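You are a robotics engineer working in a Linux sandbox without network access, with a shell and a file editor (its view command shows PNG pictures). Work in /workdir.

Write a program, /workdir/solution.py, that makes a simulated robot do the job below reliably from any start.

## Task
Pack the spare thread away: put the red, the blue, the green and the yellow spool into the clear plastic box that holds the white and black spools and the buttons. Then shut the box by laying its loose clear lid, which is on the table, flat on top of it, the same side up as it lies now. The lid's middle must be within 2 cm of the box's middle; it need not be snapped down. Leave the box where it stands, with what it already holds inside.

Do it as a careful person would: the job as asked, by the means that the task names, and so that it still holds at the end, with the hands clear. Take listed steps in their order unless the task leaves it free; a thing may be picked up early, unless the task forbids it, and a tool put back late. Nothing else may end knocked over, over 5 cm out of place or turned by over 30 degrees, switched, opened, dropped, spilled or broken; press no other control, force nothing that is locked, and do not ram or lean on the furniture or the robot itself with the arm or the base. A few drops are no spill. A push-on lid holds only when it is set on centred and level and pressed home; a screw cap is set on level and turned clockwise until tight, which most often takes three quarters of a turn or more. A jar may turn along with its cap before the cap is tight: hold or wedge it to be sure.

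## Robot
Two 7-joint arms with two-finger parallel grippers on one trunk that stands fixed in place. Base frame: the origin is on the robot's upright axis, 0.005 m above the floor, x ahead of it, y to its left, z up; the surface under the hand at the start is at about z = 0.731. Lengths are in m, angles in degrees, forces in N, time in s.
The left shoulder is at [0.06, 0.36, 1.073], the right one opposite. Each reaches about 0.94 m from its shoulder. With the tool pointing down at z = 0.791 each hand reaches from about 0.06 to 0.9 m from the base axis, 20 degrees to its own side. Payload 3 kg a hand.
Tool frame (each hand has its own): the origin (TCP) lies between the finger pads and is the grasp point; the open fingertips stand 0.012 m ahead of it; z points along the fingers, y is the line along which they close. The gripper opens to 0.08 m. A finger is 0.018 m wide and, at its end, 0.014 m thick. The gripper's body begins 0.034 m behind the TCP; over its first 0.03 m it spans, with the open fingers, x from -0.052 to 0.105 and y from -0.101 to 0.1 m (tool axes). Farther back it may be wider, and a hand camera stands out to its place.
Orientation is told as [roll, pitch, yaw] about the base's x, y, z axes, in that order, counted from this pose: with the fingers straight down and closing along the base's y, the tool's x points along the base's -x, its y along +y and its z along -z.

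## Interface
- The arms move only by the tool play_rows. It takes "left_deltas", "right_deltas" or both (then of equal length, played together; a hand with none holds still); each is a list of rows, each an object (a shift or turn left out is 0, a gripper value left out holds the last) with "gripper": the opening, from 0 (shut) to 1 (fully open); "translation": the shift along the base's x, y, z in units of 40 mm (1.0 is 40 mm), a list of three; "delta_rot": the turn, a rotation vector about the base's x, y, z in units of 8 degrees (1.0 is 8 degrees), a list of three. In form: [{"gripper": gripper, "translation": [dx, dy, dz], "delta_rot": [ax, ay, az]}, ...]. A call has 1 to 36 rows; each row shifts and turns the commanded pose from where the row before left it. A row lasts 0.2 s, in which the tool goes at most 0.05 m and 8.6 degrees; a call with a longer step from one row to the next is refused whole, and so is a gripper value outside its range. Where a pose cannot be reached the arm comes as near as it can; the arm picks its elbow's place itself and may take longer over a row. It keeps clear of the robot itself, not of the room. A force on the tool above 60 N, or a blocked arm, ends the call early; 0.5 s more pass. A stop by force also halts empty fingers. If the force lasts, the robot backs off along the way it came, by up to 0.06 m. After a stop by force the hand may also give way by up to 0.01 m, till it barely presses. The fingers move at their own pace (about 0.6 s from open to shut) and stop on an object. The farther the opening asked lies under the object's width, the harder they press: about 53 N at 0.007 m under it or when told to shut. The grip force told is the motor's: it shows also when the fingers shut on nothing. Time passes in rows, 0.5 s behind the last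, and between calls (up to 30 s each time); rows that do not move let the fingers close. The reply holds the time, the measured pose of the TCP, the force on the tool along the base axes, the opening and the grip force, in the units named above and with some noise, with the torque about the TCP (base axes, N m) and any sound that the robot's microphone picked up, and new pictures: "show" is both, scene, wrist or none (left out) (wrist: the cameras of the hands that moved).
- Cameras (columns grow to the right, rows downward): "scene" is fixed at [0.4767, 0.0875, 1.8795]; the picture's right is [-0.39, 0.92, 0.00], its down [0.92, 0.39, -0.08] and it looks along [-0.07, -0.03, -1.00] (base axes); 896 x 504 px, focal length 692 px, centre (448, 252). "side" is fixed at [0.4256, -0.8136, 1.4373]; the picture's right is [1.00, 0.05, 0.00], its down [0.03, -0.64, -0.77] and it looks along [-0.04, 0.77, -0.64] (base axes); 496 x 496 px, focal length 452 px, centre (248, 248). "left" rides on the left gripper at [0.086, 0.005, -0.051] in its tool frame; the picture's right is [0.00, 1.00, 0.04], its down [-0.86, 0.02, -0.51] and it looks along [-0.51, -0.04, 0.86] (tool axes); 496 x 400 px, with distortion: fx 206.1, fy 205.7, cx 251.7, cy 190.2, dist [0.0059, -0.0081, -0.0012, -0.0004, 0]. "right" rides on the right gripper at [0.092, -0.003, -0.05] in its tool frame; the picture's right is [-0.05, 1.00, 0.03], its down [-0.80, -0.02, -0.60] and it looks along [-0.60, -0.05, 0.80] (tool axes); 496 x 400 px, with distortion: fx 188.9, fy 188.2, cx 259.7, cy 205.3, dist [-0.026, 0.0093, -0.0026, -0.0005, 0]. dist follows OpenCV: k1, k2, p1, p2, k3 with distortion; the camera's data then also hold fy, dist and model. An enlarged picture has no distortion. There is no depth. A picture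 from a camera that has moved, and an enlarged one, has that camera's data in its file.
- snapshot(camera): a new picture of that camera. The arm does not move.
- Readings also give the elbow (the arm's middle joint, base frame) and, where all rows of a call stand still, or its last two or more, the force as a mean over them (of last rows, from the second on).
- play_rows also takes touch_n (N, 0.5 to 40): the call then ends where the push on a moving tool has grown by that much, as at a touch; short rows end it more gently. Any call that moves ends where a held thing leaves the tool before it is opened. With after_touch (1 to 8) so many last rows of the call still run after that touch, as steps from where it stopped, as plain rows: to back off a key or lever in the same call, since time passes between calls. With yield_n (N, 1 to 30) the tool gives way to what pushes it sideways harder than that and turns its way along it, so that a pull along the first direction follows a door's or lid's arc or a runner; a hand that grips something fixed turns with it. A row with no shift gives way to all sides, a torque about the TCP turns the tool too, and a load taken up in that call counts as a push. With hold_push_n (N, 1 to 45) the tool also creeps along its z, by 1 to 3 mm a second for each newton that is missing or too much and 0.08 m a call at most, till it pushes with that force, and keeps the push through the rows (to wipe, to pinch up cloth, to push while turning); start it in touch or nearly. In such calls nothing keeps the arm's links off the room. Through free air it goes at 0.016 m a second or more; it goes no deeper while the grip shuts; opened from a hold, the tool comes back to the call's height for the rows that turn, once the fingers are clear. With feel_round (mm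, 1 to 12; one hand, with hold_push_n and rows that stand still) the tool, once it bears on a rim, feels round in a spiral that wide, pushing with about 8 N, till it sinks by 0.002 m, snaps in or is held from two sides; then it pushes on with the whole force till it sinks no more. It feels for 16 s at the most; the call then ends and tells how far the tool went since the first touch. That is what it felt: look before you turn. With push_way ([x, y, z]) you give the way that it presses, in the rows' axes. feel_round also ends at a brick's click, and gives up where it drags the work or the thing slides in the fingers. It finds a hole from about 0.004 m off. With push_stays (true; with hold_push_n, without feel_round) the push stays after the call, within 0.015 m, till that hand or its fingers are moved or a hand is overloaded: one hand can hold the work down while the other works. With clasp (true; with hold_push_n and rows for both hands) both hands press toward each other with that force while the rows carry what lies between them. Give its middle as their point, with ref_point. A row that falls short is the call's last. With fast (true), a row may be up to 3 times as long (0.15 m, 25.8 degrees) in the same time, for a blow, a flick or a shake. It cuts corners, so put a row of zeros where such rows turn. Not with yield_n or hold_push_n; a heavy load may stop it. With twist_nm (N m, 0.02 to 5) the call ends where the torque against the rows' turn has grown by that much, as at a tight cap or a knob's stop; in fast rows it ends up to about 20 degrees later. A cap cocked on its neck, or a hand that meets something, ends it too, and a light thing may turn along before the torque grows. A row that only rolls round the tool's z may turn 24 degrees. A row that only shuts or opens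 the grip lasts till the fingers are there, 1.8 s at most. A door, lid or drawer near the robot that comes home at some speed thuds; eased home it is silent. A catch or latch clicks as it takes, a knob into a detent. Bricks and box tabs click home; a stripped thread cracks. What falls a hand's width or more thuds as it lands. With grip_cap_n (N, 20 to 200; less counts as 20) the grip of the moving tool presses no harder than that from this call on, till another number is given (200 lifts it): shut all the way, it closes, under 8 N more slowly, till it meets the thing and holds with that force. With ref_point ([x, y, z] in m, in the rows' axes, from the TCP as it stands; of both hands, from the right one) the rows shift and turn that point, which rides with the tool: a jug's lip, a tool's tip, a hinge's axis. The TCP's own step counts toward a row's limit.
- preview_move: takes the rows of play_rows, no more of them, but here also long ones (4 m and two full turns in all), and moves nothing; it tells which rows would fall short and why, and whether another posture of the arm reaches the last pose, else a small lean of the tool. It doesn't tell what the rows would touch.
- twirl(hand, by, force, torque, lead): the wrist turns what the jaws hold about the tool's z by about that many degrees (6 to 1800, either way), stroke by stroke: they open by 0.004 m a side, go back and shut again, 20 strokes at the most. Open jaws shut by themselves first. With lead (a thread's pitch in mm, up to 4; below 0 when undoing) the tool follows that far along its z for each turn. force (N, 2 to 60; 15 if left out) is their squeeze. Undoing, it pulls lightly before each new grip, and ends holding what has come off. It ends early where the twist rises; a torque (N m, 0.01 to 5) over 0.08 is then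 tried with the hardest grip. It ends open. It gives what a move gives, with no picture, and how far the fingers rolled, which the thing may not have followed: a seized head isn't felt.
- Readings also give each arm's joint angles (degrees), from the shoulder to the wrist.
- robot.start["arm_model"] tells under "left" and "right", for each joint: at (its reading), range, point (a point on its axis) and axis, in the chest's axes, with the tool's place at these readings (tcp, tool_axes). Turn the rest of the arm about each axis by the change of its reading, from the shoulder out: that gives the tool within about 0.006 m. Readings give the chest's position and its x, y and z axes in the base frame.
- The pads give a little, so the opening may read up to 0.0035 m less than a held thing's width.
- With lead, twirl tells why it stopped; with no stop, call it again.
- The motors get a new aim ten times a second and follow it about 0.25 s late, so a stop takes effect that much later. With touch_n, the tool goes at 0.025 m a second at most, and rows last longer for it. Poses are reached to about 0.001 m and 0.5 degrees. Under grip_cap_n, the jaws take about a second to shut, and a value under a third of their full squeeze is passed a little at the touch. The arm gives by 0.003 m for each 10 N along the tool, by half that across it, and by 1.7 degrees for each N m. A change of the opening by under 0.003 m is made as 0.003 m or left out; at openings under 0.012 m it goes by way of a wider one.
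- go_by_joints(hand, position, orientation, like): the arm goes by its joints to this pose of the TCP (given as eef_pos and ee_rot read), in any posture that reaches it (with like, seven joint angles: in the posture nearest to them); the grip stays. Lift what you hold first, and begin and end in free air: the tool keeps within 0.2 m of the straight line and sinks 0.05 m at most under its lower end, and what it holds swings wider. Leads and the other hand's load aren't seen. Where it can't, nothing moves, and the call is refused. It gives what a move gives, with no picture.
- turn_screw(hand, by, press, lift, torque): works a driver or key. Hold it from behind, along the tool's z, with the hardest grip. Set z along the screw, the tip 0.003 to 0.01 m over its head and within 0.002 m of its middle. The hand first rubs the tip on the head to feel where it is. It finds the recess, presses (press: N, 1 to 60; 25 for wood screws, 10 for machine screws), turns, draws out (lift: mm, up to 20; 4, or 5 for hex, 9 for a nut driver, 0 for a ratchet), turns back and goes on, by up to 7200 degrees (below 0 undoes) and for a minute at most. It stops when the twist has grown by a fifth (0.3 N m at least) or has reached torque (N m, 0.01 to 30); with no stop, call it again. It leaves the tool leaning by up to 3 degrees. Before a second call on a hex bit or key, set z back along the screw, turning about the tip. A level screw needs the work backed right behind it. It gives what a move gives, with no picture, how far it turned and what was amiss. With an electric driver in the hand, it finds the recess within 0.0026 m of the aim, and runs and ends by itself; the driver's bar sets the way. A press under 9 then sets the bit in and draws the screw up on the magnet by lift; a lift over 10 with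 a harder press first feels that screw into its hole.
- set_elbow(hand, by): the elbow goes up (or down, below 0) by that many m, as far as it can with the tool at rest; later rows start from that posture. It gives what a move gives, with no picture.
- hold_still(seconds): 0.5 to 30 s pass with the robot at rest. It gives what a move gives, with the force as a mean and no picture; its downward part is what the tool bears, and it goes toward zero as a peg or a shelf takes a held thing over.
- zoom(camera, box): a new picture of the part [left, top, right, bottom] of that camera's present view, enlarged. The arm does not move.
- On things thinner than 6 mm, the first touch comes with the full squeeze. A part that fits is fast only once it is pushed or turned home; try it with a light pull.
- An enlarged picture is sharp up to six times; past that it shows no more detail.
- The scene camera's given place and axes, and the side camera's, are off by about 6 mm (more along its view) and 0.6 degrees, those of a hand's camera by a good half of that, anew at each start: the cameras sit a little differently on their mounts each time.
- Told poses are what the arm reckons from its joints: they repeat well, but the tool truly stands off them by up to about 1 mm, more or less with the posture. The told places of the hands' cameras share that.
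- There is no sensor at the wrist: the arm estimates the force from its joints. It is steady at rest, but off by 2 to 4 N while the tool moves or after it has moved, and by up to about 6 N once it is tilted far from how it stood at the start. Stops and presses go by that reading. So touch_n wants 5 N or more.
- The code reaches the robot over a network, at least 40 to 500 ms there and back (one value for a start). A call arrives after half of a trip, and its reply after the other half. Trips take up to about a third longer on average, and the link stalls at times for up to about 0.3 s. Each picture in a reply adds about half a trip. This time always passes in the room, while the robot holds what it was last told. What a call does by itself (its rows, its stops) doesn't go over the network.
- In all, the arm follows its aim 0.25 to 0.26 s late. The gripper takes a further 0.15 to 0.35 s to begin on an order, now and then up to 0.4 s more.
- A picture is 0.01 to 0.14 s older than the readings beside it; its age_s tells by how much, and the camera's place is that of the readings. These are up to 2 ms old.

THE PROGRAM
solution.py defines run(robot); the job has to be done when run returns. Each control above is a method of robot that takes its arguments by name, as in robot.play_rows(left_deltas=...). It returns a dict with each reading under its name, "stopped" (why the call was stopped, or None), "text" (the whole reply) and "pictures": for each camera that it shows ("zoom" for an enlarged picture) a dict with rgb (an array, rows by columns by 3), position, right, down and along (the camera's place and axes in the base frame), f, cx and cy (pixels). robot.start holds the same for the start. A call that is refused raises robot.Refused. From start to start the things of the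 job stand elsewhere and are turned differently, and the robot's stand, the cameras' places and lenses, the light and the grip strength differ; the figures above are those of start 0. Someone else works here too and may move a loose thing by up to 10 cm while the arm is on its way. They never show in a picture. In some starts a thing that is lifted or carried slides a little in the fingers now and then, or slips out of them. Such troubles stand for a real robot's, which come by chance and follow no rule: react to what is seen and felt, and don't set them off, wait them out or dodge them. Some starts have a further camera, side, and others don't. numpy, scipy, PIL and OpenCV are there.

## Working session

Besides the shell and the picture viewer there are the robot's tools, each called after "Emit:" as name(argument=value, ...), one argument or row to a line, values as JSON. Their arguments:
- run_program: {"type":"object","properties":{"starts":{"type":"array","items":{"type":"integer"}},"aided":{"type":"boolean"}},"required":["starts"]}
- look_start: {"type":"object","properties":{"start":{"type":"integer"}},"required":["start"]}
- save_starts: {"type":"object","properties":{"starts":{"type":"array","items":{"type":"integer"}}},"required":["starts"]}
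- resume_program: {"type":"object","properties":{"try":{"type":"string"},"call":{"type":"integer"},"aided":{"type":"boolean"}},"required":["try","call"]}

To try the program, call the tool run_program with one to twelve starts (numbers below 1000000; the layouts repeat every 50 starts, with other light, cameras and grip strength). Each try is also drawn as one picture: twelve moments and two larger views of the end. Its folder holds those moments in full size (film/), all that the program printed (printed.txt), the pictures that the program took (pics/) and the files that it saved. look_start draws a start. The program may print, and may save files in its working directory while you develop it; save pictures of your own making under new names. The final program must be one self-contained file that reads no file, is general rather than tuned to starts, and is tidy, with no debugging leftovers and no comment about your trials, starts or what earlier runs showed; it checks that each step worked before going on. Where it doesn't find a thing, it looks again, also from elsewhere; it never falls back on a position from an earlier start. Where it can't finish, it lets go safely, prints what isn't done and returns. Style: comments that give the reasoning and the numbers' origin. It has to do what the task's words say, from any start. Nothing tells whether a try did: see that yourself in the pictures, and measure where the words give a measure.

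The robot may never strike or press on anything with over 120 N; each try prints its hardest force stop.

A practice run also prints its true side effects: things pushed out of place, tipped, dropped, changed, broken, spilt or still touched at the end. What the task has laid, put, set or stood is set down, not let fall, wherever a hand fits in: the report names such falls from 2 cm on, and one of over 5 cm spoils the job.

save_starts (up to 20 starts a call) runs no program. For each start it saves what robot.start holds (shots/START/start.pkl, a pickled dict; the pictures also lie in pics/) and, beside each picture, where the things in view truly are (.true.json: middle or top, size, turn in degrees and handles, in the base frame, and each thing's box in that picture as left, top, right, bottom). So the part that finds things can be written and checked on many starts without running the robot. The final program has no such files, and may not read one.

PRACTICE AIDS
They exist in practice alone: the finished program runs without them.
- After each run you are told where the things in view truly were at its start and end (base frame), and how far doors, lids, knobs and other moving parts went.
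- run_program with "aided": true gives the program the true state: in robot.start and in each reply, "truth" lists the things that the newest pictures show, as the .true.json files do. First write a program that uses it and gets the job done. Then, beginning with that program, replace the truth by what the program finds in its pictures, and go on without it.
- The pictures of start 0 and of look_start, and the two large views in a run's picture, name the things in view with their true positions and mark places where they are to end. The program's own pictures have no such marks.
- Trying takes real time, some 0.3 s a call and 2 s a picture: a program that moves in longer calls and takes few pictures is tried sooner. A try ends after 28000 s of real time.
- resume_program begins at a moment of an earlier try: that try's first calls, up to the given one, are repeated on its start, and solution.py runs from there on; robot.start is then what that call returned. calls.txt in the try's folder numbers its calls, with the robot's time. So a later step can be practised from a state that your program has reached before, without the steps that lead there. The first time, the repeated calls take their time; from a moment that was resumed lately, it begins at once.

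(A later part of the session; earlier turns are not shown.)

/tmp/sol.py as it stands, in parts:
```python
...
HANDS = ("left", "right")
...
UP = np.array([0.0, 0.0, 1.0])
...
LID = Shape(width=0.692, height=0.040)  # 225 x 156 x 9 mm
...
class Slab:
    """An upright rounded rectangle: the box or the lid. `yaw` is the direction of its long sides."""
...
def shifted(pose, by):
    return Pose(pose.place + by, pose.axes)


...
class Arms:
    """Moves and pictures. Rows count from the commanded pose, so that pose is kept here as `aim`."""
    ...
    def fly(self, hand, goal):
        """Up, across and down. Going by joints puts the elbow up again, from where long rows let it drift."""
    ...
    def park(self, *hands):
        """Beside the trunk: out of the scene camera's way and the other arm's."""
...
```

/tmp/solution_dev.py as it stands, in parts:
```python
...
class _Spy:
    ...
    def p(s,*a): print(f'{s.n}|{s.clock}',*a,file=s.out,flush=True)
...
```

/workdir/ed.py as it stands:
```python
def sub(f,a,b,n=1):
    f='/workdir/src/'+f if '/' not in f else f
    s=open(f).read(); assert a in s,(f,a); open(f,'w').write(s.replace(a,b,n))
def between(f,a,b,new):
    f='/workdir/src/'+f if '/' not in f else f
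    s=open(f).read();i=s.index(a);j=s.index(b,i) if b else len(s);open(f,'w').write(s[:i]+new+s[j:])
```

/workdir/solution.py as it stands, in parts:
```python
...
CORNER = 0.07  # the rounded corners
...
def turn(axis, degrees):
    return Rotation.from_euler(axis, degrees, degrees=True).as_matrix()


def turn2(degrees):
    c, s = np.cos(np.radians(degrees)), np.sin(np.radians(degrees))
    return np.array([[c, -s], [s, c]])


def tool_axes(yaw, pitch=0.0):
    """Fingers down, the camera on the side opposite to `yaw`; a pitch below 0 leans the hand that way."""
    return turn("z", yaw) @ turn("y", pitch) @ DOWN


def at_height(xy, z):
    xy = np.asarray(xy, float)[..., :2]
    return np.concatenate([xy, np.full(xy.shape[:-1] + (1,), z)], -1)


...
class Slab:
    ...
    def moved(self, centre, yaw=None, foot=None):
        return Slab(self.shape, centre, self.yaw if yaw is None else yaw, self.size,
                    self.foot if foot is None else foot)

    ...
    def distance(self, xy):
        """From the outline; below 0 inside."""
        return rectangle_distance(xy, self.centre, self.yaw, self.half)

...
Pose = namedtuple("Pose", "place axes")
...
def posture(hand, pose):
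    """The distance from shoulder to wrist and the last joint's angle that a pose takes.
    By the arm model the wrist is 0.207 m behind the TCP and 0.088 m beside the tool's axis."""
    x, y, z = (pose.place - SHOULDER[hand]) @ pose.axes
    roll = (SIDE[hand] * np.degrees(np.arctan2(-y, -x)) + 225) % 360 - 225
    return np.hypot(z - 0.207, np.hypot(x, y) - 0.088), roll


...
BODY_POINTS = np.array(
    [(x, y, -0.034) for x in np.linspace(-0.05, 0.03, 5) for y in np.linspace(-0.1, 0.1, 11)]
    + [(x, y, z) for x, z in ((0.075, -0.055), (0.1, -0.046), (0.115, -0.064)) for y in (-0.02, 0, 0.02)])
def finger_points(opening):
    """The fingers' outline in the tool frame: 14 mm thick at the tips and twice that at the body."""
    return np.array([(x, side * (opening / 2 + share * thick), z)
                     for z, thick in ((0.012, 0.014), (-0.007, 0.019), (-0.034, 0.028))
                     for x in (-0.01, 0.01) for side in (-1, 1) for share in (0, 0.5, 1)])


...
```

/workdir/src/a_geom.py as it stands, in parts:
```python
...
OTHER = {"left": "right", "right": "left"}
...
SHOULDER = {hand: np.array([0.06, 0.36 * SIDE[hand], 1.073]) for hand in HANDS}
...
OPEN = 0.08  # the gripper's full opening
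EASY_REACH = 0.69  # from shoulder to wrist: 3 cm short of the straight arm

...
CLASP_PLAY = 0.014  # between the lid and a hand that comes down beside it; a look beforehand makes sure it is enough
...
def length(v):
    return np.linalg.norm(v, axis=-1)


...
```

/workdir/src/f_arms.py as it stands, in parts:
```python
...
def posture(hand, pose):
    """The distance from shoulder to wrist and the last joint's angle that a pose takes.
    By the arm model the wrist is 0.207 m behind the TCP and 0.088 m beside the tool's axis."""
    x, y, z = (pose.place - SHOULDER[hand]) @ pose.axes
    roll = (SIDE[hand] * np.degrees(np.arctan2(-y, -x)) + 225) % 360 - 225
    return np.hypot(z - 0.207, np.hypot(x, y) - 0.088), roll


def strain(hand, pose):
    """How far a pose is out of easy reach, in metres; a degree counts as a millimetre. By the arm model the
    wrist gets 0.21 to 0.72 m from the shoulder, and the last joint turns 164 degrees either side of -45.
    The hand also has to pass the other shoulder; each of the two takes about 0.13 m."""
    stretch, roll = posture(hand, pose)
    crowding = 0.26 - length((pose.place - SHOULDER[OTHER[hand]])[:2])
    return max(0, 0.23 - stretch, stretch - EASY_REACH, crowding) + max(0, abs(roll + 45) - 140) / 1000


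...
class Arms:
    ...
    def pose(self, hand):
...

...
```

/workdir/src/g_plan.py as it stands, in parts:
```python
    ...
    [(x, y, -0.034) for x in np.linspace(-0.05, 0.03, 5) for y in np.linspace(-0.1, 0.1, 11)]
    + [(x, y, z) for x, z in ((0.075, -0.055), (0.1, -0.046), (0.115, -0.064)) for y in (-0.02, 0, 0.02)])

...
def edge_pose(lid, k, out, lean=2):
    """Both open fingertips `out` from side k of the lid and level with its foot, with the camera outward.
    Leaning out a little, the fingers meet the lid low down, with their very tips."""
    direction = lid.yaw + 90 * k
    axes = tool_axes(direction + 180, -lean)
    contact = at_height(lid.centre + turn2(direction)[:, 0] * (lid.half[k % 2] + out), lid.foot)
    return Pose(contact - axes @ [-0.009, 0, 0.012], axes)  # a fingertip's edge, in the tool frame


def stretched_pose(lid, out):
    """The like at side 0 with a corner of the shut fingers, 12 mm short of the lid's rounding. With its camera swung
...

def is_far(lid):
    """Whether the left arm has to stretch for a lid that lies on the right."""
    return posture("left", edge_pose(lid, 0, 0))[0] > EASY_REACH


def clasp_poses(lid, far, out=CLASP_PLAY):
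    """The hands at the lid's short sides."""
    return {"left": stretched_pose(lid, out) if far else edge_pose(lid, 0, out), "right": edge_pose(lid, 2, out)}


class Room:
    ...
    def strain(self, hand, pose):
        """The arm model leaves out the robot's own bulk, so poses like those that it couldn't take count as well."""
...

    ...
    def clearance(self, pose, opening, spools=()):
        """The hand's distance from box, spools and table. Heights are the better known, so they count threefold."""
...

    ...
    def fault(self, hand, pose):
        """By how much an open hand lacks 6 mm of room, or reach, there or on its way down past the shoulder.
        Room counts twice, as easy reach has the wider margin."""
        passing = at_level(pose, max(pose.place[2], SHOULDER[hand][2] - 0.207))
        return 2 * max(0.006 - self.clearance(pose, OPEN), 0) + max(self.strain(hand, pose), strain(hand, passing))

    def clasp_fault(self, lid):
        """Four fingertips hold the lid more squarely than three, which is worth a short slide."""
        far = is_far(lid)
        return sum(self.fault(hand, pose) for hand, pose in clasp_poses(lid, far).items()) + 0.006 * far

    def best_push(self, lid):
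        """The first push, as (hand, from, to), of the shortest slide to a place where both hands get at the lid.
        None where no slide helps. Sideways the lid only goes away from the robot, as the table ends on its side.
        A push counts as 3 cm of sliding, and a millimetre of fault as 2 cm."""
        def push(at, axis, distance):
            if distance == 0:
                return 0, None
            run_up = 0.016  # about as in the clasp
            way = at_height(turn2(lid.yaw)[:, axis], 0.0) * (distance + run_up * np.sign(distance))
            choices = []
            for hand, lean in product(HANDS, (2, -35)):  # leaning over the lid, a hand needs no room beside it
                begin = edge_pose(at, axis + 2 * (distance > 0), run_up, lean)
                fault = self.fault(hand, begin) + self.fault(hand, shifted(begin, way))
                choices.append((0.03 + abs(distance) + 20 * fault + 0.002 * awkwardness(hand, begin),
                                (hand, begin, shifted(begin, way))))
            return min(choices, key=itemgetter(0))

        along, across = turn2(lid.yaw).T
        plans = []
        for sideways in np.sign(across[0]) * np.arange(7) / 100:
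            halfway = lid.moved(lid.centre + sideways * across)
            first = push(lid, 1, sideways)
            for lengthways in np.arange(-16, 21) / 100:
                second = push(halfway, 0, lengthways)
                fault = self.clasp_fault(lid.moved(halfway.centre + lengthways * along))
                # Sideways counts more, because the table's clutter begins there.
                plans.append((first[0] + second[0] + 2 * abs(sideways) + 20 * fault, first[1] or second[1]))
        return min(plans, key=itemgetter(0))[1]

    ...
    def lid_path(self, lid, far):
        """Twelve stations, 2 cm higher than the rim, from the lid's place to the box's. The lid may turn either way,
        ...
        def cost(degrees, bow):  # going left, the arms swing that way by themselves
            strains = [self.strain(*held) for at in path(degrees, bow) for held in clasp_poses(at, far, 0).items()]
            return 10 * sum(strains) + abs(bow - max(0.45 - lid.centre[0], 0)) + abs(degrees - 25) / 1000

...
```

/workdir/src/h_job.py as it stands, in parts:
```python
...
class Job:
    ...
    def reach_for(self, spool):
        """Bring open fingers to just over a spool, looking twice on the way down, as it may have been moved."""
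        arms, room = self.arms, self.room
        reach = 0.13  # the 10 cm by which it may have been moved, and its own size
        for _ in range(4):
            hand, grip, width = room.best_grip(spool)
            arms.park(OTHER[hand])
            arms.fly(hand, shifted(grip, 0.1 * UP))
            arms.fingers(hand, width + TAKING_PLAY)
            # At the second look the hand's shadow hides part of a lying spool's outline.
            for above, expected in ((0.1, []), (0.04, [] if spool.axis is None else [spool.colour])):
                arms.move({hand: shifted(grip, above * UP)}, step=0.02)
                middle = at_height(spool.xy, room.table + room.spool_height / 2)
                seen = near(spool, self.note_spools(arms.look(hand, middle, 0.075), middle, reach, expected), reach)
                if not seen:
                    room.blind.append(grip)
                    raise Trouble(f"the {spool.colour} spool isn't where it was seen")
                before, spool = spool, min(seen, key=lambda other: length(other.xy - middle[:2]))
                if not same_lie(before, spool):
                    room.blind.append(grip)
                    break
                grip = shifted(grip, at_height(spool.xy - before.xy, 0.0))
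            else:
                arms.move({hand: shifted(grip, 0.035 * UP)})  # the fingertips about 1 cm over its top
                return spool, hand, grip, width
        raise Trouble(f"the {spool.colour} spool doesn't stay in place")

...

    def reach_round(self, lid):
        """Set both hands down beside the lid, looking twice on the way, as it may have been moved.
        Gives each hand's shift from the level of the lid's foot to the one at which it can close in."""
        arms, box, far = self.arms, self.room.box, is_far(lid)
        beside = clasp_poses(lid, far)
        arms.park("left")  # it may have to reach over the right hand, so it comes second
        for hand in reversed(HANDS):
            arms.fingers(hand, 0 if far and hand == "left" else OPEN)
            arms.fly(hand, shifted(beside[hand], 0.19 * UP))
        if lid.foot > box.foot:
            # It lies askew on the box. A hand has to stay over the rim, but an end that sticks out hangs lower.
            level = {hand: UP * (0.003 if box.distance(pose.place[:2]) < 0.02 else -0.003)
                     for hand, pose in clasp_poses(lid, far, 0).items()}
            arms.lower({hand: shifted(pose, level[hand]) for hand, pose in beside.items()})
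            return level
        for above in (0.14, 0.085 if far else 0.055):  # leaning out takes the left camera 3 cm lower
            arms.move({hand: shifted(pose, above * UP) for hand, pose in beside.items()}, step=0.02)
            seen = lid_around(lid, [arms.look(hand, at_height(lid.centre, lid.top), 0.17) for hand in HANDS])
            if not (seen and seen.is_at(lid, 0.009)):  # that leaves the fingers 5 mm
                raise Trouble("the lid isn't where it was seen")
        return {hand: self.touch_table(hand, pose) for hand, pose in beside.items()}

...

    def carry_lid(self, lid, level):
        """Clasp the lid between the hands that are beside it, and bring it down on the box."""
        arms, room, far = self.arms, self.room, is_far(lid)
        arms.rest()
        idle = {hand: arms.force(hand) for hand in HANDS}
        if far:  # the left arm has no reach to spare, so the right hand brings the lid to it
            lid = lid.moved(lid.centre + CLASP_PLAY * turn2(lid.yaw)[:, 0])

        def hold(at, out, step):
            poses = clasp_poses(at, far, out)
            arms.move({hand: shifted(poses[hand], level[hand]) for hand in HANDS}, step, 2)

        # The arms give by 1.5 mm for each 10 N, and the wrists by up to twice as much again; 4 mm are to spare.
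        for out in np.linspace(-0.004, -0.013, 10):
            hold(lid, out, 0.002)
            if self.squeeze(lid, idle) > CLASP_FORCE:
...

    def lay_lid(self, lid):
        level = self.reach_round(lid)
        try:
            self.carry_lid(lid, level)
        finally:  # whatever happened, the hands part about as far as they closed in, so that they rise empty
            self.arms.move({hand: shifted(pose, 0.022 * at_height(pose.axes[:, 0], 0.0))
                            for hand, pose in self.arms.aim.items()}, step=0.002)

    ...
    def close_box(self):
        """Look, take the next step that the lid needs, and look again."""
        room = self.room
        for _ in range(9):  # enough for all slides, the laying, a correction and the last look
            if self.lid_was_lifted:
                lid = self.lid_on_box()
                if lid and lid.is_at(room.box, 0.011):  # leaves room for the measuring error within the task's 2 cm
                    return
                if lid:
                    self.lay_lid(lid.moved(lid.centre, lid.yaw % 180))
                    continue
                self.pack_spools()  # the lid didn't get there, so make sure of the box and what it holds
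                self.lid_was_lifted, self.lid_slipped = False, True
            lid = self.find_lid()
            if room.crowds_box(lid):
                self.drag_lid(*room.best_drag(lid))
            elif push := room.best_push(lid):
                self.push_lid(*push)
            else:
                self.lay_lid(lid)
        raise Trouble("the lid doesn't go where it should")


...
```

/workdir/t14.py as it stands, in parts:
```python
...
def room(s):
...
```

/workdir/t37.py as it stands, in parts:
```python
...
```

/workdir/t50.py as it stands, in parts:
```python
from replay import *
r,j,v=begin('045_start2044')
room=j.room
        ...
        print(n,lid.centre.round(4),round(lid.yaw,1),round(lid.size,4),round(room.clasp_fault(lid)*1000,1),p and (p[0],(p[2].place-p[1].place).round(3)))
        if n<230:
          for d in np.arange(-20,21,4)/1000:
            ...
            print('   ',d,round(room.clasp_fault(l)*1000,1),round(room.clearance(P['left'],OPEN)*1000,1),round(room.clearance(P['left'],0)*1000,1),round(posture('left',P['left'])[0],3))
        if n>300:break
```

```bash
cd /workdir && cat t14.py | head -30; cat > t51.py <<'E'
from t14 import *
import solution as S
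def sp(lid,out,sw,lx,ly=2):
    axes = turn("z", lid.yaw) @ turn("x", -lx) @ turn("y", ly) @ tool_axes(sw)
    contact = at_height(lid.centre + turn2(lid.yaw) @ (lid.half + [out, -CORNER * lid.size - 0.012]), lid.foot)
    return Pose(contact - axes @ [-0.009, -0.014, 0.012], axes)
for s in (44,21,18,32):
    m,lid=room(s)
    print(s,lid.centre,lid.yaw,m.box.centre,m.box.yaw)
    for lx in (10,15,20,25,30):
        row=''
        for sw in range(170,280,10):
            # slide as far toward the box as 6 mm of room allows
            best=None
            for d in np.arange(-.08,.2,.002):
                l=lid.moved(lid.centre+d*turn2(lid.yaw)[:,0]);p=sp(l,.014,sw,lx)
                pts=np.r_[BODY_POINTS,finger_points(0)]@p.axes.T+p.place
                c=np.maximum(m.box.distance(pts[:,:2]),3*(pts[:,2]-m.box.top)).min()
                if c<.006:break
                best=posture('left',p)[0];h=pts[:len(BODY_POINTS),2].min()-m.table
            row+=f' {best or 0:.3f}/{h*1000:3.0f}'
        print(lx,row)
E
python t51.py; python t37.py 0 | grep FAR
```

```text
from lib import *
import json
def room(s):
    T=json.load(open(f'shots/{s}/pics/000_scene.true.json'));T=T if isinstance(T,list) else T['things']
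    for c in('left','right','side'):
        try: U=json.load(open(f'shots/{s}/pics/000_{c}.true.json'));T+=U if isinstance(U,list) else U['things']
        except Exception: pass
    b=[t for t in T if t['name']=='clear sewing box'][0];l=[t for t in T if t['name']=='sewing box lid'][0]
    m=Room([]);m.table=b['foot_top_z'][0];m.box=Slab(BOX,b['centre'][:2],b['yaw'],b['size'][0],m.table);m.spool_height=.05
    return m,Slab(LID,l['centre'][:2],l['yaw']%180,l['size'][0]-.003,m.table)
if __name__=='__main__':
  m,lid=room(6);print(m.table,lid.centre,lid.yaw,lid.half,m.box.centre,m.box.yaw)
  for k in range(4):
    for hand in HANDS:
        print(k,hand,*[f"lean {lean}: {m.clearance(p,OPEN):.3f} {posture(hand,p)[0]:.3f} {posture(hand,p)[1]:.0f} f{m.fault(hand,p):.3f};" for lean in(2,-20,-35,-50) for p in[edge_pose(lid,k,.016,lean)]])
44 [ 0.641 -0.41 ] 97.0 [ 0.63  -0.075] 70.0
10  0.736/ 30 0.733/ 29 0.733/ 29 0.722/ 29 0.727/ 29 0.728/ 30 0.726/ 32 0.721/ 34 0.722/ 36 0.723/ 38 0.723/ 35
15  0.726/ 22 0.723/ 21 0.722/ 20 0.713/ 20 0.717/ 20 0.719/ 22 0.717/ 24 0.712/ 26 0.711/ 28 0.715/ 27 0.715/ 27
20  0.716/ 13 0.713/ 13 0.714/ 11 0.703/ 11 0.707/ 11 0.709/ 13 0.709/ 15 0.704/ 19 0.704/ 18 0.707/ 17 0.707/ 16
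25  0.708/  4 0.705/  4 0.704/  2 0.693/  2 0.700/  2 0.701/  4 0.700/  7 0.697/ 10 0.695/  7 0.700/  6 0.700/  5
30  0.699/ -5 0.696/ -4 0.697/ -7 0.680/ -7 0.676/ -7 0.695/ -5 0.694/ -2 0.691/  0 0.687/ -3 0.692/ -4 0.693/ -5
21 [ 0.42  -0.393] 88.0 [ 0.51  -0.098] -85.0
10  0.584/ 30 0.592/ 29 0.605/ 29 0.618/ 29 0.630/ 29 0.626/ 30 0.622/ 32 0.623/ 34 0.628/ 36 0.556/ 38 0.427/ 35
15  0.576/ 22 0.585/ 21 0.598/ 20 0.611/ 20 0.623/ 20 0.606/ 22 0.606/ 24 0.608/ 26 0.618/ 28 0.518/ 27 0.421/ 27
20  0.544/ 13 0.579/ 13 0.591/ 11 0.608/ 11 0.604/ 11 0.600/ 13 0.601/ 15 0.603/ 19 0.580/ 18 0.477/ 17 0.415/ 16
25  0.495/  4 0.471/  4 0.442/  2 0.499/  2 0.545/  2 0.514/  4 0.506/  7 0.533/ 10 0.532/  7 0.411/  6 0.411/  5
30  0.420/ -5 0.417/ -4 0.415/ -7 0.413/ -7 0.429/ -7 0.429/ -5 0.459/ -2 0.408/  0 0.428/ -3 0.408/ -4 0.408/ -5
18 [ 0.581 -0.441] 93.0 [0.673 0.082] -87.0
10  0.547/ 30 0.545/ 29 0.542/ 29 0.539/ 29 0.537/ 29 0.534/ 30 0.532/ 32 0.530/ 34 0.529/ 36 0.528/ 38 0.527/ 35
15  0.537/ 22 0.535/ 21 0.532/ 20 0.529/ 20 0.527/ 20 0.524/ 22 0.522/ 24 0.521/ 26 0.519/ 28 0.518/ 27 0.518/ 27
20  0.528/ 13 0.526/ 13 0.523/ 11 0.520/ 11 0.518/ 11 0.516/ 13 0.514/ 15 0.512/ 19 0.511/ 18 0.510/ 17 0.510/ 16
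25  0.520/  4 0.517/  4 0.515/  2 0.512/  2 0.510/  2 0.508/  4 0.506/  7 0.505/ 10 0.504/  7 0.503/  6 0.503/  5
30  0.513/ -5 0.511/ -4 0.508/ -7 0.506/ -7 0.504/ -7 0.502/ -5 0.500/ -2 0.499/  0 0.498/ -3 0.498/ -4 0.498/ -5
32 [ 0.556 -0.466] 95.0 [ 0.548 -0.08 ] 81.0
10  0.699/ 30 0.698/ 29 0.695/ 29 0.687/ 29 0.672/ 29 0.677/ 30 0.679/ 32 0.678/ 34 0.675/ 36 0.673/ 38 0.677/ 35
15  0.690/ 22 0.691/ 21 0.686/ 20 0.678/ 20 0.663/ 20 0.668/ 22 0.670/ 24 0.671/ 26 0.667/ 28 0.666/ 27 0.670/ 27
20  0.681/ 13 0.682/ 13 0.678/ 11 0.661/ 11 0.655/ 11 0.660/ 13 0.664/ 15 0.663/ 19 0.661/ 18 0.659/ 17 0.663/ 16
25  0.674/  4 0.675/  4 0.670/  2 0.653/  2 0.647/  2 0.655/  4 0.657/  7 0.658/ 10 0.655/  7 0.652/  6 0.658/  5
30  0.667/ -5 0.668/ -4 0.665/ -7 0.646/ -7 0.643/ -7 0.648/ -5 0.652/ -2 0.652/  0 0.649/ -3 0.648/ -4 0.652/ -5
18 box [0.67 0.08] -87 lid [ 0.58 -0.44] 93 f0.006 room 0.032 st 0.702 turn 0 FAR pathstrain 0.000
21 box [ 0.51 -0.1 ] -85 lid [ 0.42 -0.39] 88 f0.023 | r [-0.   -0.05] pf0.000 f0.006 room 0.032 st 0.649 turn 7 FAR pathstrain 0.000
32 box [ 0.55 -0.08] 81 lid [ 0.56 -0.47] 95 f0.006 room 0.027 st 0.708 turn -14 FAR pathstrain 0.000
44 box [ 0.63 -0.08] 70 lid [ 0.64 -0.41] 97 f0.027 | r [-0.    0.01] pf0.000 f0.019 room 0.007 st 0.720 turn -27 FAR pathstrain 0.001
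```

```bash
cd /workdir && grep -n -i "refus" runs/045_start2021/calls.txt | head; sed -n 160,325p runs/045_start2021/calls.txt | awk '{printf "%s:%s:%s  ",$1,$2,substr($4,1,4)}'; sed -i "s/045_start2044/045_start2021/; s/if n>300:break/if n>400:break/; s/if n<230/if 0/" t50.py; python t50.py
```

```text
160:334.4:go_b  161:335.6:hold  162:335.9:zoom  163:337.5:go_b  164:338.7:hold  165:339.0:zoom  166:346.1:go_b  167:346.3:zoom  168:351.3:go_b  169:352.5:hold  170:352.8:zoom  171:354.2:go_b  172:355.4:hold  173:355.7:zoom  174:358.8:play  175:361.5:go_b  176:363.4:play  177:366.4:play  178:373.1:play  179:374.1:play  180:375.1:play  181:378.4:play  182:379.6:play  183:382.5:play  184:386.3:go_b  185:386.6:zoom  186:391.2:go_b  187:392.4:hold  188:392.7:zoom  189:394.1:go_b  190:395.3:hold  191:395.6:zoom  192:397.8:play  193:401.5:go_b  194:402.4:play  195:404.2:play  196:407.8:go_b  197:408.1:zoom  198:411.9:go_b  199:413.2:hold  200:413.4:zoom  201:415.0:go_b  202:416.2:hold  203:416.5:zoom  204:418.8:play  205:421.4:go_b  206:423.1:play  207:426.1:play  208:433.2:play  209:434.2:play  210:435.2:play  211:437.9:play  212:439.1:play  213:441.3:play  214:445.0:go_b  215:445.3:zoom  216:449.9:go_b  217:451.1:hold  218:451.4:zoom  219:452.8:go_b  220:454.1:hold  221:454.3:zoom  222:456.5:play  223:460.2:go_b  224:461.2:play  225:462.1:play  226:465.1:go_b  227:465.3:zoom  228:469.1:go_b  229:470.4:hold  230:470.6:zoom  231:472.1:go_b  232:473.3:hold  233:473.6:zoom  234:475.8:play  235:478.2:go_b  236:479.9:play  237:482.9:play  238:490.7:play  239:491.6:play  240:492.6:play  241:494.9:play  242:496.3:play  243:499.2:play  244:502.1:go_b  245:502.4:zoom  246:506.2:go_b  247:507.5:hold  248:507.7:zoom  249:509.1:go_b  250:510.4:hold  251:510.6:zoom  252:512.7:play  253:516.1:go_b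  254:517.9:play  255:520.8:play  256:527.6:play  257:528.5:play  258:529.5:play  259:531.3:play  260:532.4:play  261:534.6:play  262:536.9:go_b  263:537.2:zoom  264:541.8:go_b  265:543.0:hold  266:543.2:zoom  267:544.6:go_b  268:545.9:hold  269:546.1:zoom  270:548.4:play  271:551.8:go_b  272:552.8:play  273:553.8:play  274:558.9:go_b  275:559.8:play  276:561.2:play  277:562.4:hold  278:562.7:zoom  279:564.1:hold  280:564.3:zoom  281:566.5:play  282:567.8:hold  283:568.0:zoom  284:569.4:hold  285:569.7:zoom  286:574.9:play  287:582.2:play  288:583.2:play  289:587.5:play  290:594.2:play  291:595.2:play  292:596.5:hold  293:600.6:play  294:601.6:play  295:602.5:play  296:603.5:play  297:607.2:play  298:609.0:play  299:610.7:play  300:612.6:play  301:614.4:play  302:616.1:play  303:617.9:play  304:619.6:play  305:621.4:play  306:623.2:play  307:624.9:play  308:626.7:play  309:626.9:zoom  310:629.3:play  311:631.3:play  312:634.2:play  313:636.7:play  314:639.4:go_b  315:642.5:go_b  316:643.7:hold  317:644.0:zoom  318:645.7:go_b  319:647.0:hold  320:647.2:zoom  321:653.0:go_b  cal (np.float64(0.734414228246281), [74, 34, 61, 33, 79, 38, 68, 17, 24, 95, 25, 96, 25, 89, 23, 105])
{'scene': [-0.22, 0.34, 0.43, 2.62, -0.12, -15.94], 'left': [0.04, -0.05, 0.26, 1.18, -1.15, -1.66], 'right': [-0.01, 0.14, -0.01, 2.94, -0.34, -3.3]}
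[ 0.51125155 -0.09605714] 94.7151389652017 0.2142531945879157 0.8074745676007602 0.05038547517145686 [Spool(colour=None, xy=array([ 0.4742686 , -0.06036395]), axis=None), Spool(colour=None, xy=array([ 0.53063436, -0.09458057]), axis=None)]
200 [ 0.4199 -0.3917] 87.8 0.2192 23.9 ('right', array([-0.003, -0.076,  0.   ]))
220 [ 0.4179 -0.4563] 88.0 0.2189 6.0 None
235 [ 0.4181 -0.4562] 88.0 0.219 6.0 None
255 [ 0.4169 -0.5006] 88.1 0.219 6.0 None
270 [ 0.4171 -0.5007] 88.1 0.2191 6.0 None
289 [ 0.4516 -0.502 ] 88.0 0.2189 12.1 ('right', array([0.001, 0.026, 0.   ]))
308 [ 0.4523 -0.487 ] 88.0 0.219 6.0 NoneTraceback (most recent call last):
  File "/workdir/t50.py", line 12, in <module>
    lid=lid.moved(lid.centre,lid.yaw%180)
        ^^^^^^^^^
AttributeError: 'NoneType' object has no attribute 'moved'
```

View /workdir/runs/045_start2021/film.png

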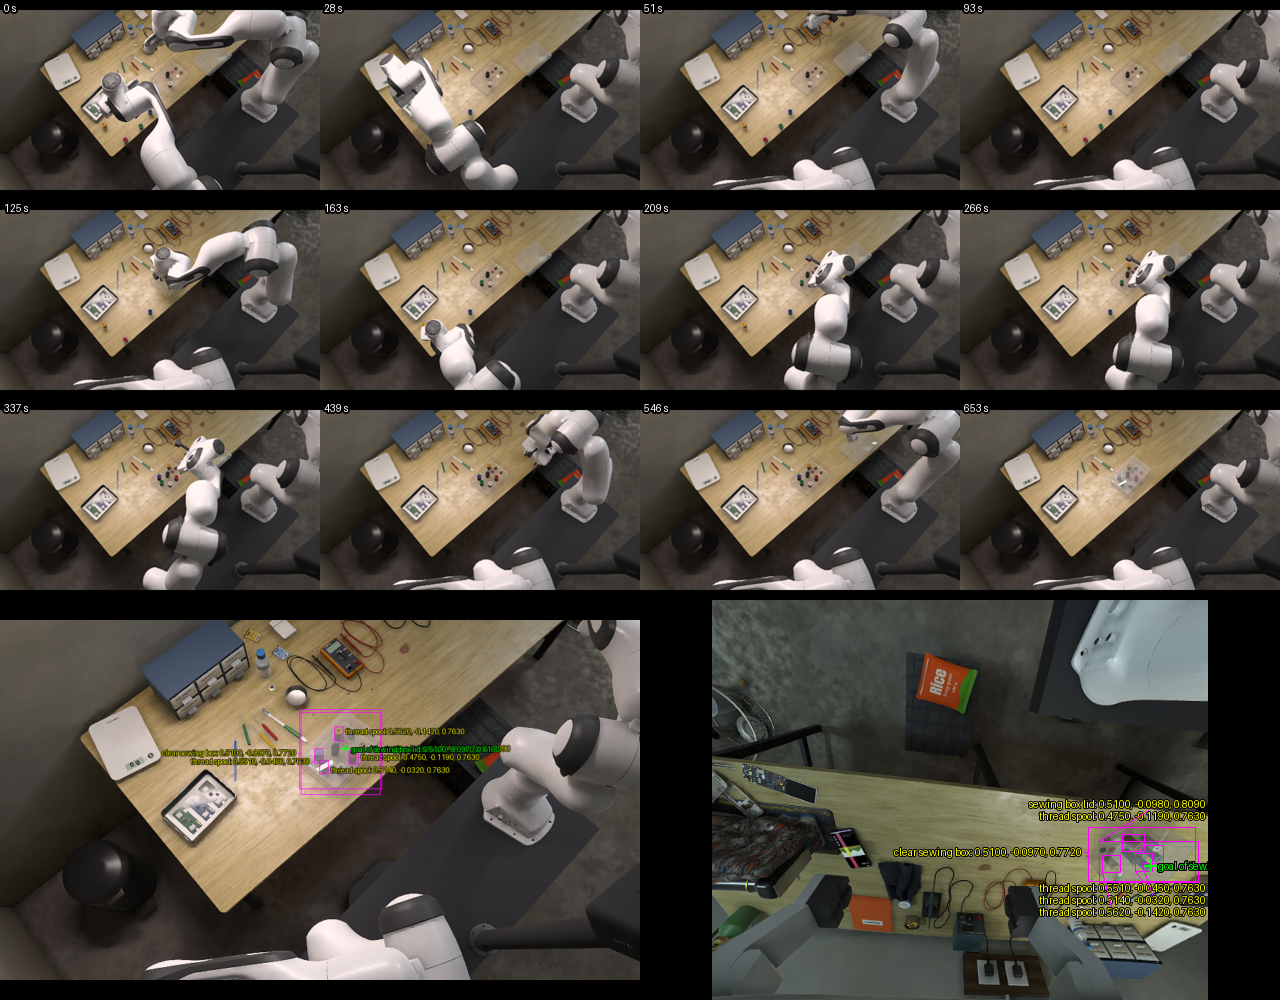

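```bash
cd /workdir && python - <<'E'
from ed import sub
sub('src/f_arms.py','''    The hand also has to pass the other shoulder; each of the two takes about 0.13 m."""
    stretch, roll = posture(hand, pose)
    crowding = 0.26 - length((pose.place - SHOULDER[OTHER[hand]])[:2])
''','''    The hand, up to the wrist, also has to pass the other shoulder; each of the two takes about 0.13 m."""
    stretch, roll = posture(hand, pose)
    ends = np.array([pose.place, pose.place - TO_WRIST * pose.axes[:, 2]])
    crowding = 0.26 - length((ends - SHOULDER[OTHER[hand]])[:, :2]).min()
''')
sub('src/f_arms.py','''    By the arm model the wrist is 0.207 m behind the TCP and 0.088 m beside the tool's axis."""''','''    By the arm model the wrist is 0.088 m beside the tool's axis."""''')
sub('src/f_arms.py','np.hypot(z - 0.207,','np.hypot(z - TO_WRIST,')
sub('src/g_plan.py','SHOULDER[hand][2] - 0.207','SHOULDER[hand][2] - TO_WRIST')
sub('src/a_geom.py','''EASY_REACH = 0.69''','''TO_WRIST = 0.207  # from the TCP back along the tool, by the arm model
EASY_REACH = 0.69''')
sub('src/g_plan.py','''    Leaning out a little, the fingers meet the lid low down, with their very tips."""
    direction = lid.yaw + 90 * k
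''','''    Leaning out a little, the fingers meet the lid low down, with their very tips; leaning in, at its top."""
    direction = lid.yaw + 90 * k
    out += (lid.top - lid.foot) * max(np.tan(np.radians(-lean)), 0)
''')
sub('src/g_plan.py','''def is_far(lid):
    """Whether the left arm has to stretch for a lid that lies on the right."""
    return posture("left", edge_pose(lid, 0, 0))[0] > EASY_REACH


def clasp_poses(lid, far, out=CLASP_PLAY):
    """The hands at the lid's short sides."""
    return {"left": stretched_pose(lid, out) if far else edge_pose(lid, 0, out), "right": edge_pose(lid, 2, out)}
''','''def clasp_poses(lid, far, left=0.0, right=0.0):
    """The hands at these distances from the lid's short sides. For a `far` lid the left arm stretches."""
    return {"left": stretched_pose(lid, left) if far else edge_pose(lid, 0, left), "right": edge_pose(lid, 2, right)}
''')
sub('src/g_plan.py','''    def clasp_fault(self, lid):
        """Four fingertips hold the lid more squarely than three, which is worth a short slide."""
        far = is_far(lid)
        return sum(self.fault(hand, pose) for hand, pose in clasp_poses(lid, far).items()) + 0.006 * far
''','''    def best_clasp(self, lid):
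        """(fault, far, gap). The left hand has the least room and reach, so it stays where it comes down, and the
        right one brings the lid across the gap. The gaps span more than the 1 cm steps in which slides are planned.
        Four fingertips hold the lid more squarely than three, which is worth a short slide."""
        right = self.fault("right", edge_pose(lid, 2, CLASP_PLAY))
        return min((right + self.fault("left", clasp_poses(lid, far, gap)["left"]) + 0.006 * far, far, gap)
                   for far in (False, True) for gap in CLASP_PLAY + 0.003 * np.arange(6))
''')
sub('src/g_plan.py','''                fault = self.clasp_fault(lid.moved(halfway.centre + lengthways * along))''','''                fault = self.best_clasp(lid.moved(halfway.centre + lengthways * along))[0]''')
sub('src/g_plan.py','clasp_poses(at, far, 0).items()]','clasp_poses(at, far).items()]')
sub('src/h_job.py','''    def reach_round(self, lid):''','''    def reach_round(self, lid, far, gap):''')
sub('src/h_job.py','''        arms, box, far = self.arms, self.room.box, is_far(lid)
        beside = clasp_poses(lid, far)
''','''        arms, box = self.arms, self.room.box
        beside = clasp_poses(lid, far, gap, CLASP_PLAY)
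''')
sub('src/h_job.py','clasp_poses(lid, far, 0).items()}','clasp_poses(lid, far).items()}')
sub('src/h_job.py','''    def carry_lid(self, lid, level):''','''    def carry_lid(self, lid, far, level):''')
sub('src/h_job.py','''        arms, room, far = self.arms, self.room, is_far(lid)
''','''        arms, room = self.arms, self.room
''')
sub('src/h_job.py','''        if far:  # the left arm has no reach to spare, so the right hand brings the lid to it
            lid = lid.moved(lid.centre + CLASP_PLAY * turn2(lid.yaw)[:, 0])
''','')
sub('src/h_job.py','clasp_poses(at, far, out)','clasp_poses(at, far, out, out)')
sub('src/h_job.py','''    def lay_lid(self, lid):
        level = self.reach_round(lid)
        try:
            self.carry_lid(lid, level)
''','''    def lay_lid(self, lid, far=False, gap=CLASP_PLAY):
        level = self.reach_round(lid, far, gap)
        if lid.foot == self.room.table:  # on the box its skirt would catch, so there the hands close in alike
            lid = lid.moved(lid.centre + gap * turn2(lid.yaw)[:, 0])
        try:
            self.carry_lid(lid, far, level)
''')
sub('src/h_job.py','''                self.lay_lid(lid)
        raise''','''                self.lay_lid(lid, *room.best_clasp(lid)[1:])
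        raise''')
E
./build.sh; cat > t37.py <<'E'
from t14 import *
import time
from multiprocessing import Pool
def f(s):
    m,lid=room(s);r=f'{s} box {m.box.centre.round(2)} {m.box.yaw:.0f} lid {lid.centre.round(2)} {lid.yaw:.0f} f{m.best_clasp(lid)[0]:.3f}'
    for _ in range(4):
        t=time.process_time();p=m.best_push(lid);t=time.process_time()-t
        if not p: break
        way=(p[2].place-p[1].place)[:2];way=way*(1-.016/length(way));lid=lid.moved(lid.centre+way)
        r+=f' | {p[0][0]} {way.round(2)} pf{m.fault(p[0],p[1])+m.fault(p[0],p[2]):.3f} f{m.best_clasp(lid)[0]:.3f}'
    _,F,g=m.best_clasp(lid);P=m.lid_path(lid.moved(lid.centre+g*turn2(lid.yaw)[:,0]),F)
    return r+f' gap {g:.3f} room {m.clearance(clasp_poses(lid,F,g)["left"],OPEN):.3f} st {posture("left",clasp_poses(lid,F,g-.008)["left"])[0]:.3f} turn {P[-1].yaw-lid.yaw:.0f} {"FAR"*int(F)} ps {max(strain(h,p) for at in P for h,p in clasp_poses(at,F).items()):.3f} {t:.1f}s'
if __name__=='__main__': print('\n'.join(Pool(2).map(f,range(int(sys.argv[1]),50))))
E
python t37.py 0
```

```text
0 box [0.49 0.1 ] -87 lid [ 0.39 -0.36] 93 f0.000 gap 0.014 room 0.096 st 0.595 turn 0  ps 0.000 0.7s
1 box [ 0.48 -0.06] 78 lid [ 0.41 -0.4 ] 86 f0.006 | r [-0.   -0.05] pf0.000 f0.000 gap 0.014 room 0.014 st 0.670 turn -8  ps 0.000 0.7s
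2 box [0.47 0.06] -178 lid [ 0.35 -0.38] 84 f0.000 gap 0.014 room 0.090 st 0.581 turn 98  ps 0.003 0.7s
3 box [0.42 0.03] -9 lid [ 0.33 -0.35] 86 f0.019 | l [-0.   -0.04] pf0.000 f0.000 gap 0.014 room 0.085 st 0.583 turn 85  ps 0.003 0.7s
4 box [0.49 0.1 ] -94 lid [ 0.35 -0.37] 86 f0.000 gap 0.014 room 0.125 st 0.598 turn 0  ps 0.006 0.7s
5 box [0.48 0.12] -107 lid [ 0.43 -0.26] 95 f0.000 gap 0.014 room 0.036 st 0.540 turn -22  ps 0.000 0.7s
6 box [ 0.41 -0.02] -122 lid [ 0.34 -0.33] 86 f0.049 | r [ 0.04 -0.  ] pf0.006 f0.051 | r [-0.01 -0.08] pf0.001 f0.000 gap 0.014 room 0.008 st 0.631 turn -28  ps 0.000 0.7s
7 box [ 0.45 -0.05] 93 lid [ 0.34 -0.47] 86 f0.000 gap 0.014 room 0.032 st 0.658 turn 7  ps 0.000 1.2s
8 box [ 0.43 -0.07] 7 lid [ 0.38 -0.36] 91 f0.011 | r [ 0.   -0.05] pf0.000 f0.000 gap 0.014 room 0.010 st 0.639 turn 96  ps 0.000 1.1s
9 box [0.5 0.1] -112 lid [ 0.41 -0.39] 89 f0.000 gap 0.014 room 0.120 st 0.616 turn -21  ps 0.000 0.9s
10 box [0.48 0.04] -121 lid [ 0.36 -0.44] 84 f0.000 gap 0.014 room 0.105 st 0.641 turn -25  ps 0.000 0.7s
11 box [ 0.55 -0.04] 6 lid [ 0.5  -0.36] 94 f0.006 | r [ 0.   -0.02] pf0.000 f0.000 gap 0.014 room 0.013 st 0.673 turn 92  ps 0.000 0.7s
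12 box [0.43 0.06] -71 lid [ 0.4 -0.4] 95 f0.000 gap 0.014 room 0.056 st 0.608 turn 14  ps 0.000 0.7s
13 box [0.51 0.21] 86 lid [ 0.43 -0.3 ] 95 f0.000 gap 0.014 room 0.134 st 0.564 turn -9  ps 0.000 0.8s
14 box [0.45 0.05] -48 lid [ 0.39 -0.4 ] 90 f0.000 gap 0.014 room 0.081 st 0.615 turn 42  ps 0.000 0.8s
15 box [0.53 0.15] 37 lid [ 0.43 -0.33] 84 f0.000 gap 0.014 room 0.117 st 0.601 turn -47  ps 0.000 0.7s
16 box [0.55 0.12] -96 lid [ 0.4  -0.33] 84 f0.000 gap 0.014 room 0.117 st 0.602 turn 0  ps 0.000 0.8s
17 box [0.47 0.01] -61 lid [ 0.47 -0.28] 96 f0.040 | r [ 0.01 -0.09] pf0.000 f0.000 gap 0.014 room 0.012 st 0.654 turn 23  ps 0.000 0.7s
18 box [0.67 0.08] -87 lid [ 0.58 -0.44] 93 f0.006 | r [-0.    0.06] pf0.000 f0.000 gap 0.026 room 0.077 st 0.694 turn 0  ps 0.000 0.7s
19 box [0.45 0.14] -130 lid [ 0.4  -0.29] 90 f0.000 gap 0.014 room 0.060 st 0.550 turn -40  ps 0.000 0.8s
20 box [0.51 0.01] 84 lid [ 0.44 -0.3 ] 88 f0.006 gap 0.014 room 0.013 st 0.523 turn -4 FAR ps 0.000 0.7s
21 box [ 0.51 -0.1 ] -85 lid [ 0.42 -0.39] 88 f0.017 | r [-0.   -0.03] pf0.000 f0.006 gap 0.014 room 0.014 st 0.620 turn 7 FAR ps 0.000 0.7s
22 box [0.53 0.14] 81 lid [ 0.4  -0.35] 86 f0.000 gap 0.014 room 0.134 st 0.614 turn -5  ps 0.000 0.7s
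23 box [0.47 0.22] -10 lid [ 0.36 -0.37] 86 f0.000 gap 0.014 room 0.134 st 0.583 turn -96  ps 0.001 0.7s
24 box [0.59 0.22] -98 lid [ 0.46 -0.27] 89 f0.000 gap 0.014 room 0.134 st 0.575 turn -7  ps 0.000 0.7s
25 box [0.52 0.27] -73 lid [ 0.47 -0.25] 95 f0.000 gap 0.014 room 0.134 st 0.548 turn 12  ps 0.000 0.7s
26 box [ 0.52 -0.01] 154 lid [ 0.42 -0.44] 85 f0.000 gap 0.014 room 0.099 st 0.669 turn 69  ps 0.000 0.7s
27 box [0.55 0.02] 99 lid [ 0.46 -0.26] 93 f0.000 gap 0.014 room 0.013 st 0.564 turn 6  ps 0.000 0.7s
28 box [0.45 0.02] -22 lid [ 0.37 -0.35] 88 f0.000 gap 0.014 room 0.071 st 0.592 turn 70  ps 0.000 0.7s
29 box [0.46 0.12] 178 lid [ 0.36 -0.42] 86 f0.000 gap 0.014 room 0.134 st 0.624 turn 92  ps 0.000 0.7s
30 box [0.44 0.12] -98 lid [ 0.35 -0.38] 88 f0.000 gap 0.014 room 0.132 st 0.587 turn -6  ps 0.000 0.7s
31 box [ 0.55 -0.06] 109 lid [ 0.47 -0.44] 94 f0.000 gap 0.014 room 0.031 st 0.686 turn 15  ps 0.000 0.7s
32 box [ 0.55 -0.08] 81 lid [ 0.56 -0.47] 95 f0.006 gap 0.014 room 0.027 st 0.697 turn -14 FAR ps 0.000 0.7s
33 box [0.49 0.22] -105 lid [ 0.44 -0.3 ] 95 f0.000 gap 0.014 room 0.134 st 0.552 turn -20  ps 0.000 0.9s
34 box [0.48 0.21] 79 lid [ 0.4  -0.31] 90 f0.000 gap 0.014 room 0.134 st 0.564 turn -11  ps 0.000 0.7s
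35 box [0.56 0.19] -87 lid [ 0.47 -0.34] 93 f0.000 gap 0.014 room 0.134 st 0.602 turn 0  ps 0.000 0.7s
36 box [0.45 0.01] -126 lid [ 0.4  -0.38] 94 f0.000 gap 0.014 room 0.018 st 0.600 turn -40  ps 0.000 0.8s
37 box [0.45 0.23] 32 lid [ 0.44 -0.31] 95 f0.000 gap 0.014 room 0.134 st 0.559 turn -63  ps 0.000 0.7s
38 box [0.46 0.09] 117 lid [ 0.44 -0.3 ] 92 f0.000 gap 0.014 room 0.012 st 0.571 turn 25  ps 0.000 0.7s
39 box [0.5  0.24] -85 lid [ 0.45 -0.23] 95 f0.000 gap 0.014 room 0.117 st 0.531 turn 0  ps 0.000 0.7s
40 box [0.47 0.15] 47 lid [ 0.42 -0.35] 88 f0.000 gap 0.014 room 0.131 st 0.610 turn -41  ps 0.000 0.7s
41 box [0.47 0.02] -167 lid [ 0.45 -0.29] 90 f0.006 | r [ 0.   -0.03] pf0.001 f0.000 gap 0.014 room 0.006 st 0.599 turn 103  ps 0.000 0.7s
42 box [ 0.55 -0.02] -82 lid [ 0.45 -0.34] 94 f0.000 gap 0.014 room 0.027 st 0.612 turn 4  ps 0.000 0.7s
43 box [ 0.53 -0.05] 177 lid [ 0.5  -0.46] 88 f0.006 | r [0.   0.02] pf0.000 f0.000 gap 0.029 room 0.036 st 0.695 turn 89  ps 0.000 0.7s
44 box [ 0.63 -0.08] 70 lid [ 0.64 -0.41] 97 f0.019 | r [-0.    0.01] pf0.000 f0.015 gap 0.029 room 0.002 st 0.697 turn -27 FAR ps 0.000 0.7s
45 box [0.54 0.09] 93 lid [ 0.44 -0.32] 92 f0.000 gap 0.014 room 0.057 st 0.593 turn 1  ps 0.000 0.7s
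46 box [ 0.41 -0.02] 77 lid [ 0.42 -0.44] 95 f0.000 gap 0.014 room 0.064 st 0.686 turn -18  ps 0.000 0.7s
47 box [0.46 0.1 ] -98 lid [ 0.44 -0.3 ] 95 f0.000 gap 0.014 room 0.031 st 0.549 turn -13  ps 0.000 0.7s
48 box [0.47 0.08] -177 lid [ 0.46 -0.37] 97 f0.000 gap 0.014 room 0.107 st 0.617 turn 86  ps 0.000 0.7s
49 box [0.49 0.12] 172 lid [ 0.43 -0.28] 90 f0.000 gap 0.014 room 0.085 st 0.556 turn 82  ps 0.000 0.7s
```

```bash
cd /workdir && python - <<'E'
from ed import sub
sub('src/g_plan.py','''    + [(x, y, z) for x, z in ((0.075, -0.055), (0.1, -0.046), (0.115, -0.064)) for y in (-0.02, 0, 0.02)])''',
'''    + [(x, y, z) for x, z in ((0.075, -0.055), *np.linspace((0.1, -0.046), (0.115, -0.064), 4))
       for y in (-0.02, 0, 0.02)])''')
E
cat build.sh; cat hook_far.py; cat hook_lidonly.py; ls src dev* 2>/dev/null; cat > hook_ref.py <<'E'

def run(robot):
    arms=Arms(robot);z=0.734;arms.free_air=z+.2
    arms.park(*HANDS)
    for far in (True,False):
      for x in (0.34,0.38,0.42,0.45,0.48):
        row=''
        for y in (-.3,-.36,-.42,-.46,-.5):
            lid=Slab(LID,(x,y),88,.219,z);P=clasp_poses(lid,far,.014,.014)
            if posture('left',P['left'])[0]>.71 or (not far and x>.43): continue
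            try:
                arms.park('left')
                arms.fly('right',shifted(P['right'],.19*UP))
                arms.fly('left',shifted(P['left'],.19*UP));res='ok'
            except Trouble as t: res='NO'+str(t)[4:9]
            p=P['left'];w=p.place-.207*p.axes[:,2]
            row+=f' {y}:{res}/{length((w-SHOULDER["right"])[:2]):.3f}'
        print(far,x,row)
E
./build.sh dev hook_ref.py
```

```text
#!/bin/bash
# build.sh [dev [hookfile]]
cd /workdir; cat src/*.py > solution.py
if [ "$1" = dev ]; then
  if [ -n "$2" ]; then sed "/#HOOK/r $2" dev.py >> solution.py; else cat dev.py >> solution.py; fi
fi
python -m pyflakes solution.py 2>/dev/null | head; python -c "import solution"
    Room.missing=lambda m:[]
    def lidinfo(r,j,l,i):
        a=j.arms;T=spy.r.snapshot(camera='right')['truth'];t=[t for t in T if t['name']=='sewing box lid'];R=turn('z',l.yaw)
        return ['INFO',t and (_r((t[0]['centre']-at_height(l.centre,l.foot+.0045))@R*1000,0),round((t[0]['yaw']-l.yaw+90)%180-90,1),t[0]['tilt'])]+[(_r((a.pose(h).place-a.aim[h].place)@R*1000,1),_r(Rotation.from_matrix(a.pose(h).axes@a.aim[h].axes.T).as_rotvec(degrees=True)@R,1)) for h in HANDS]
    wrap(Job,'squeeze',lidinfo)
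    _ll=Job.lay_lid
    def ll(j,l):
        try: _ll(j,l)
        except Trouble as t:
            if 'slipped' in str(t): raise RuntimeError('slipped')
            raise
    Job.lay_lid=ll
    Room.missing=lambda m:[]
dev.py

src:
a_geom.py
b_calib.py
c_colour.py
d_clear.py
e_spools.py
f_arms.py
g_plan.py
h_job.py
```

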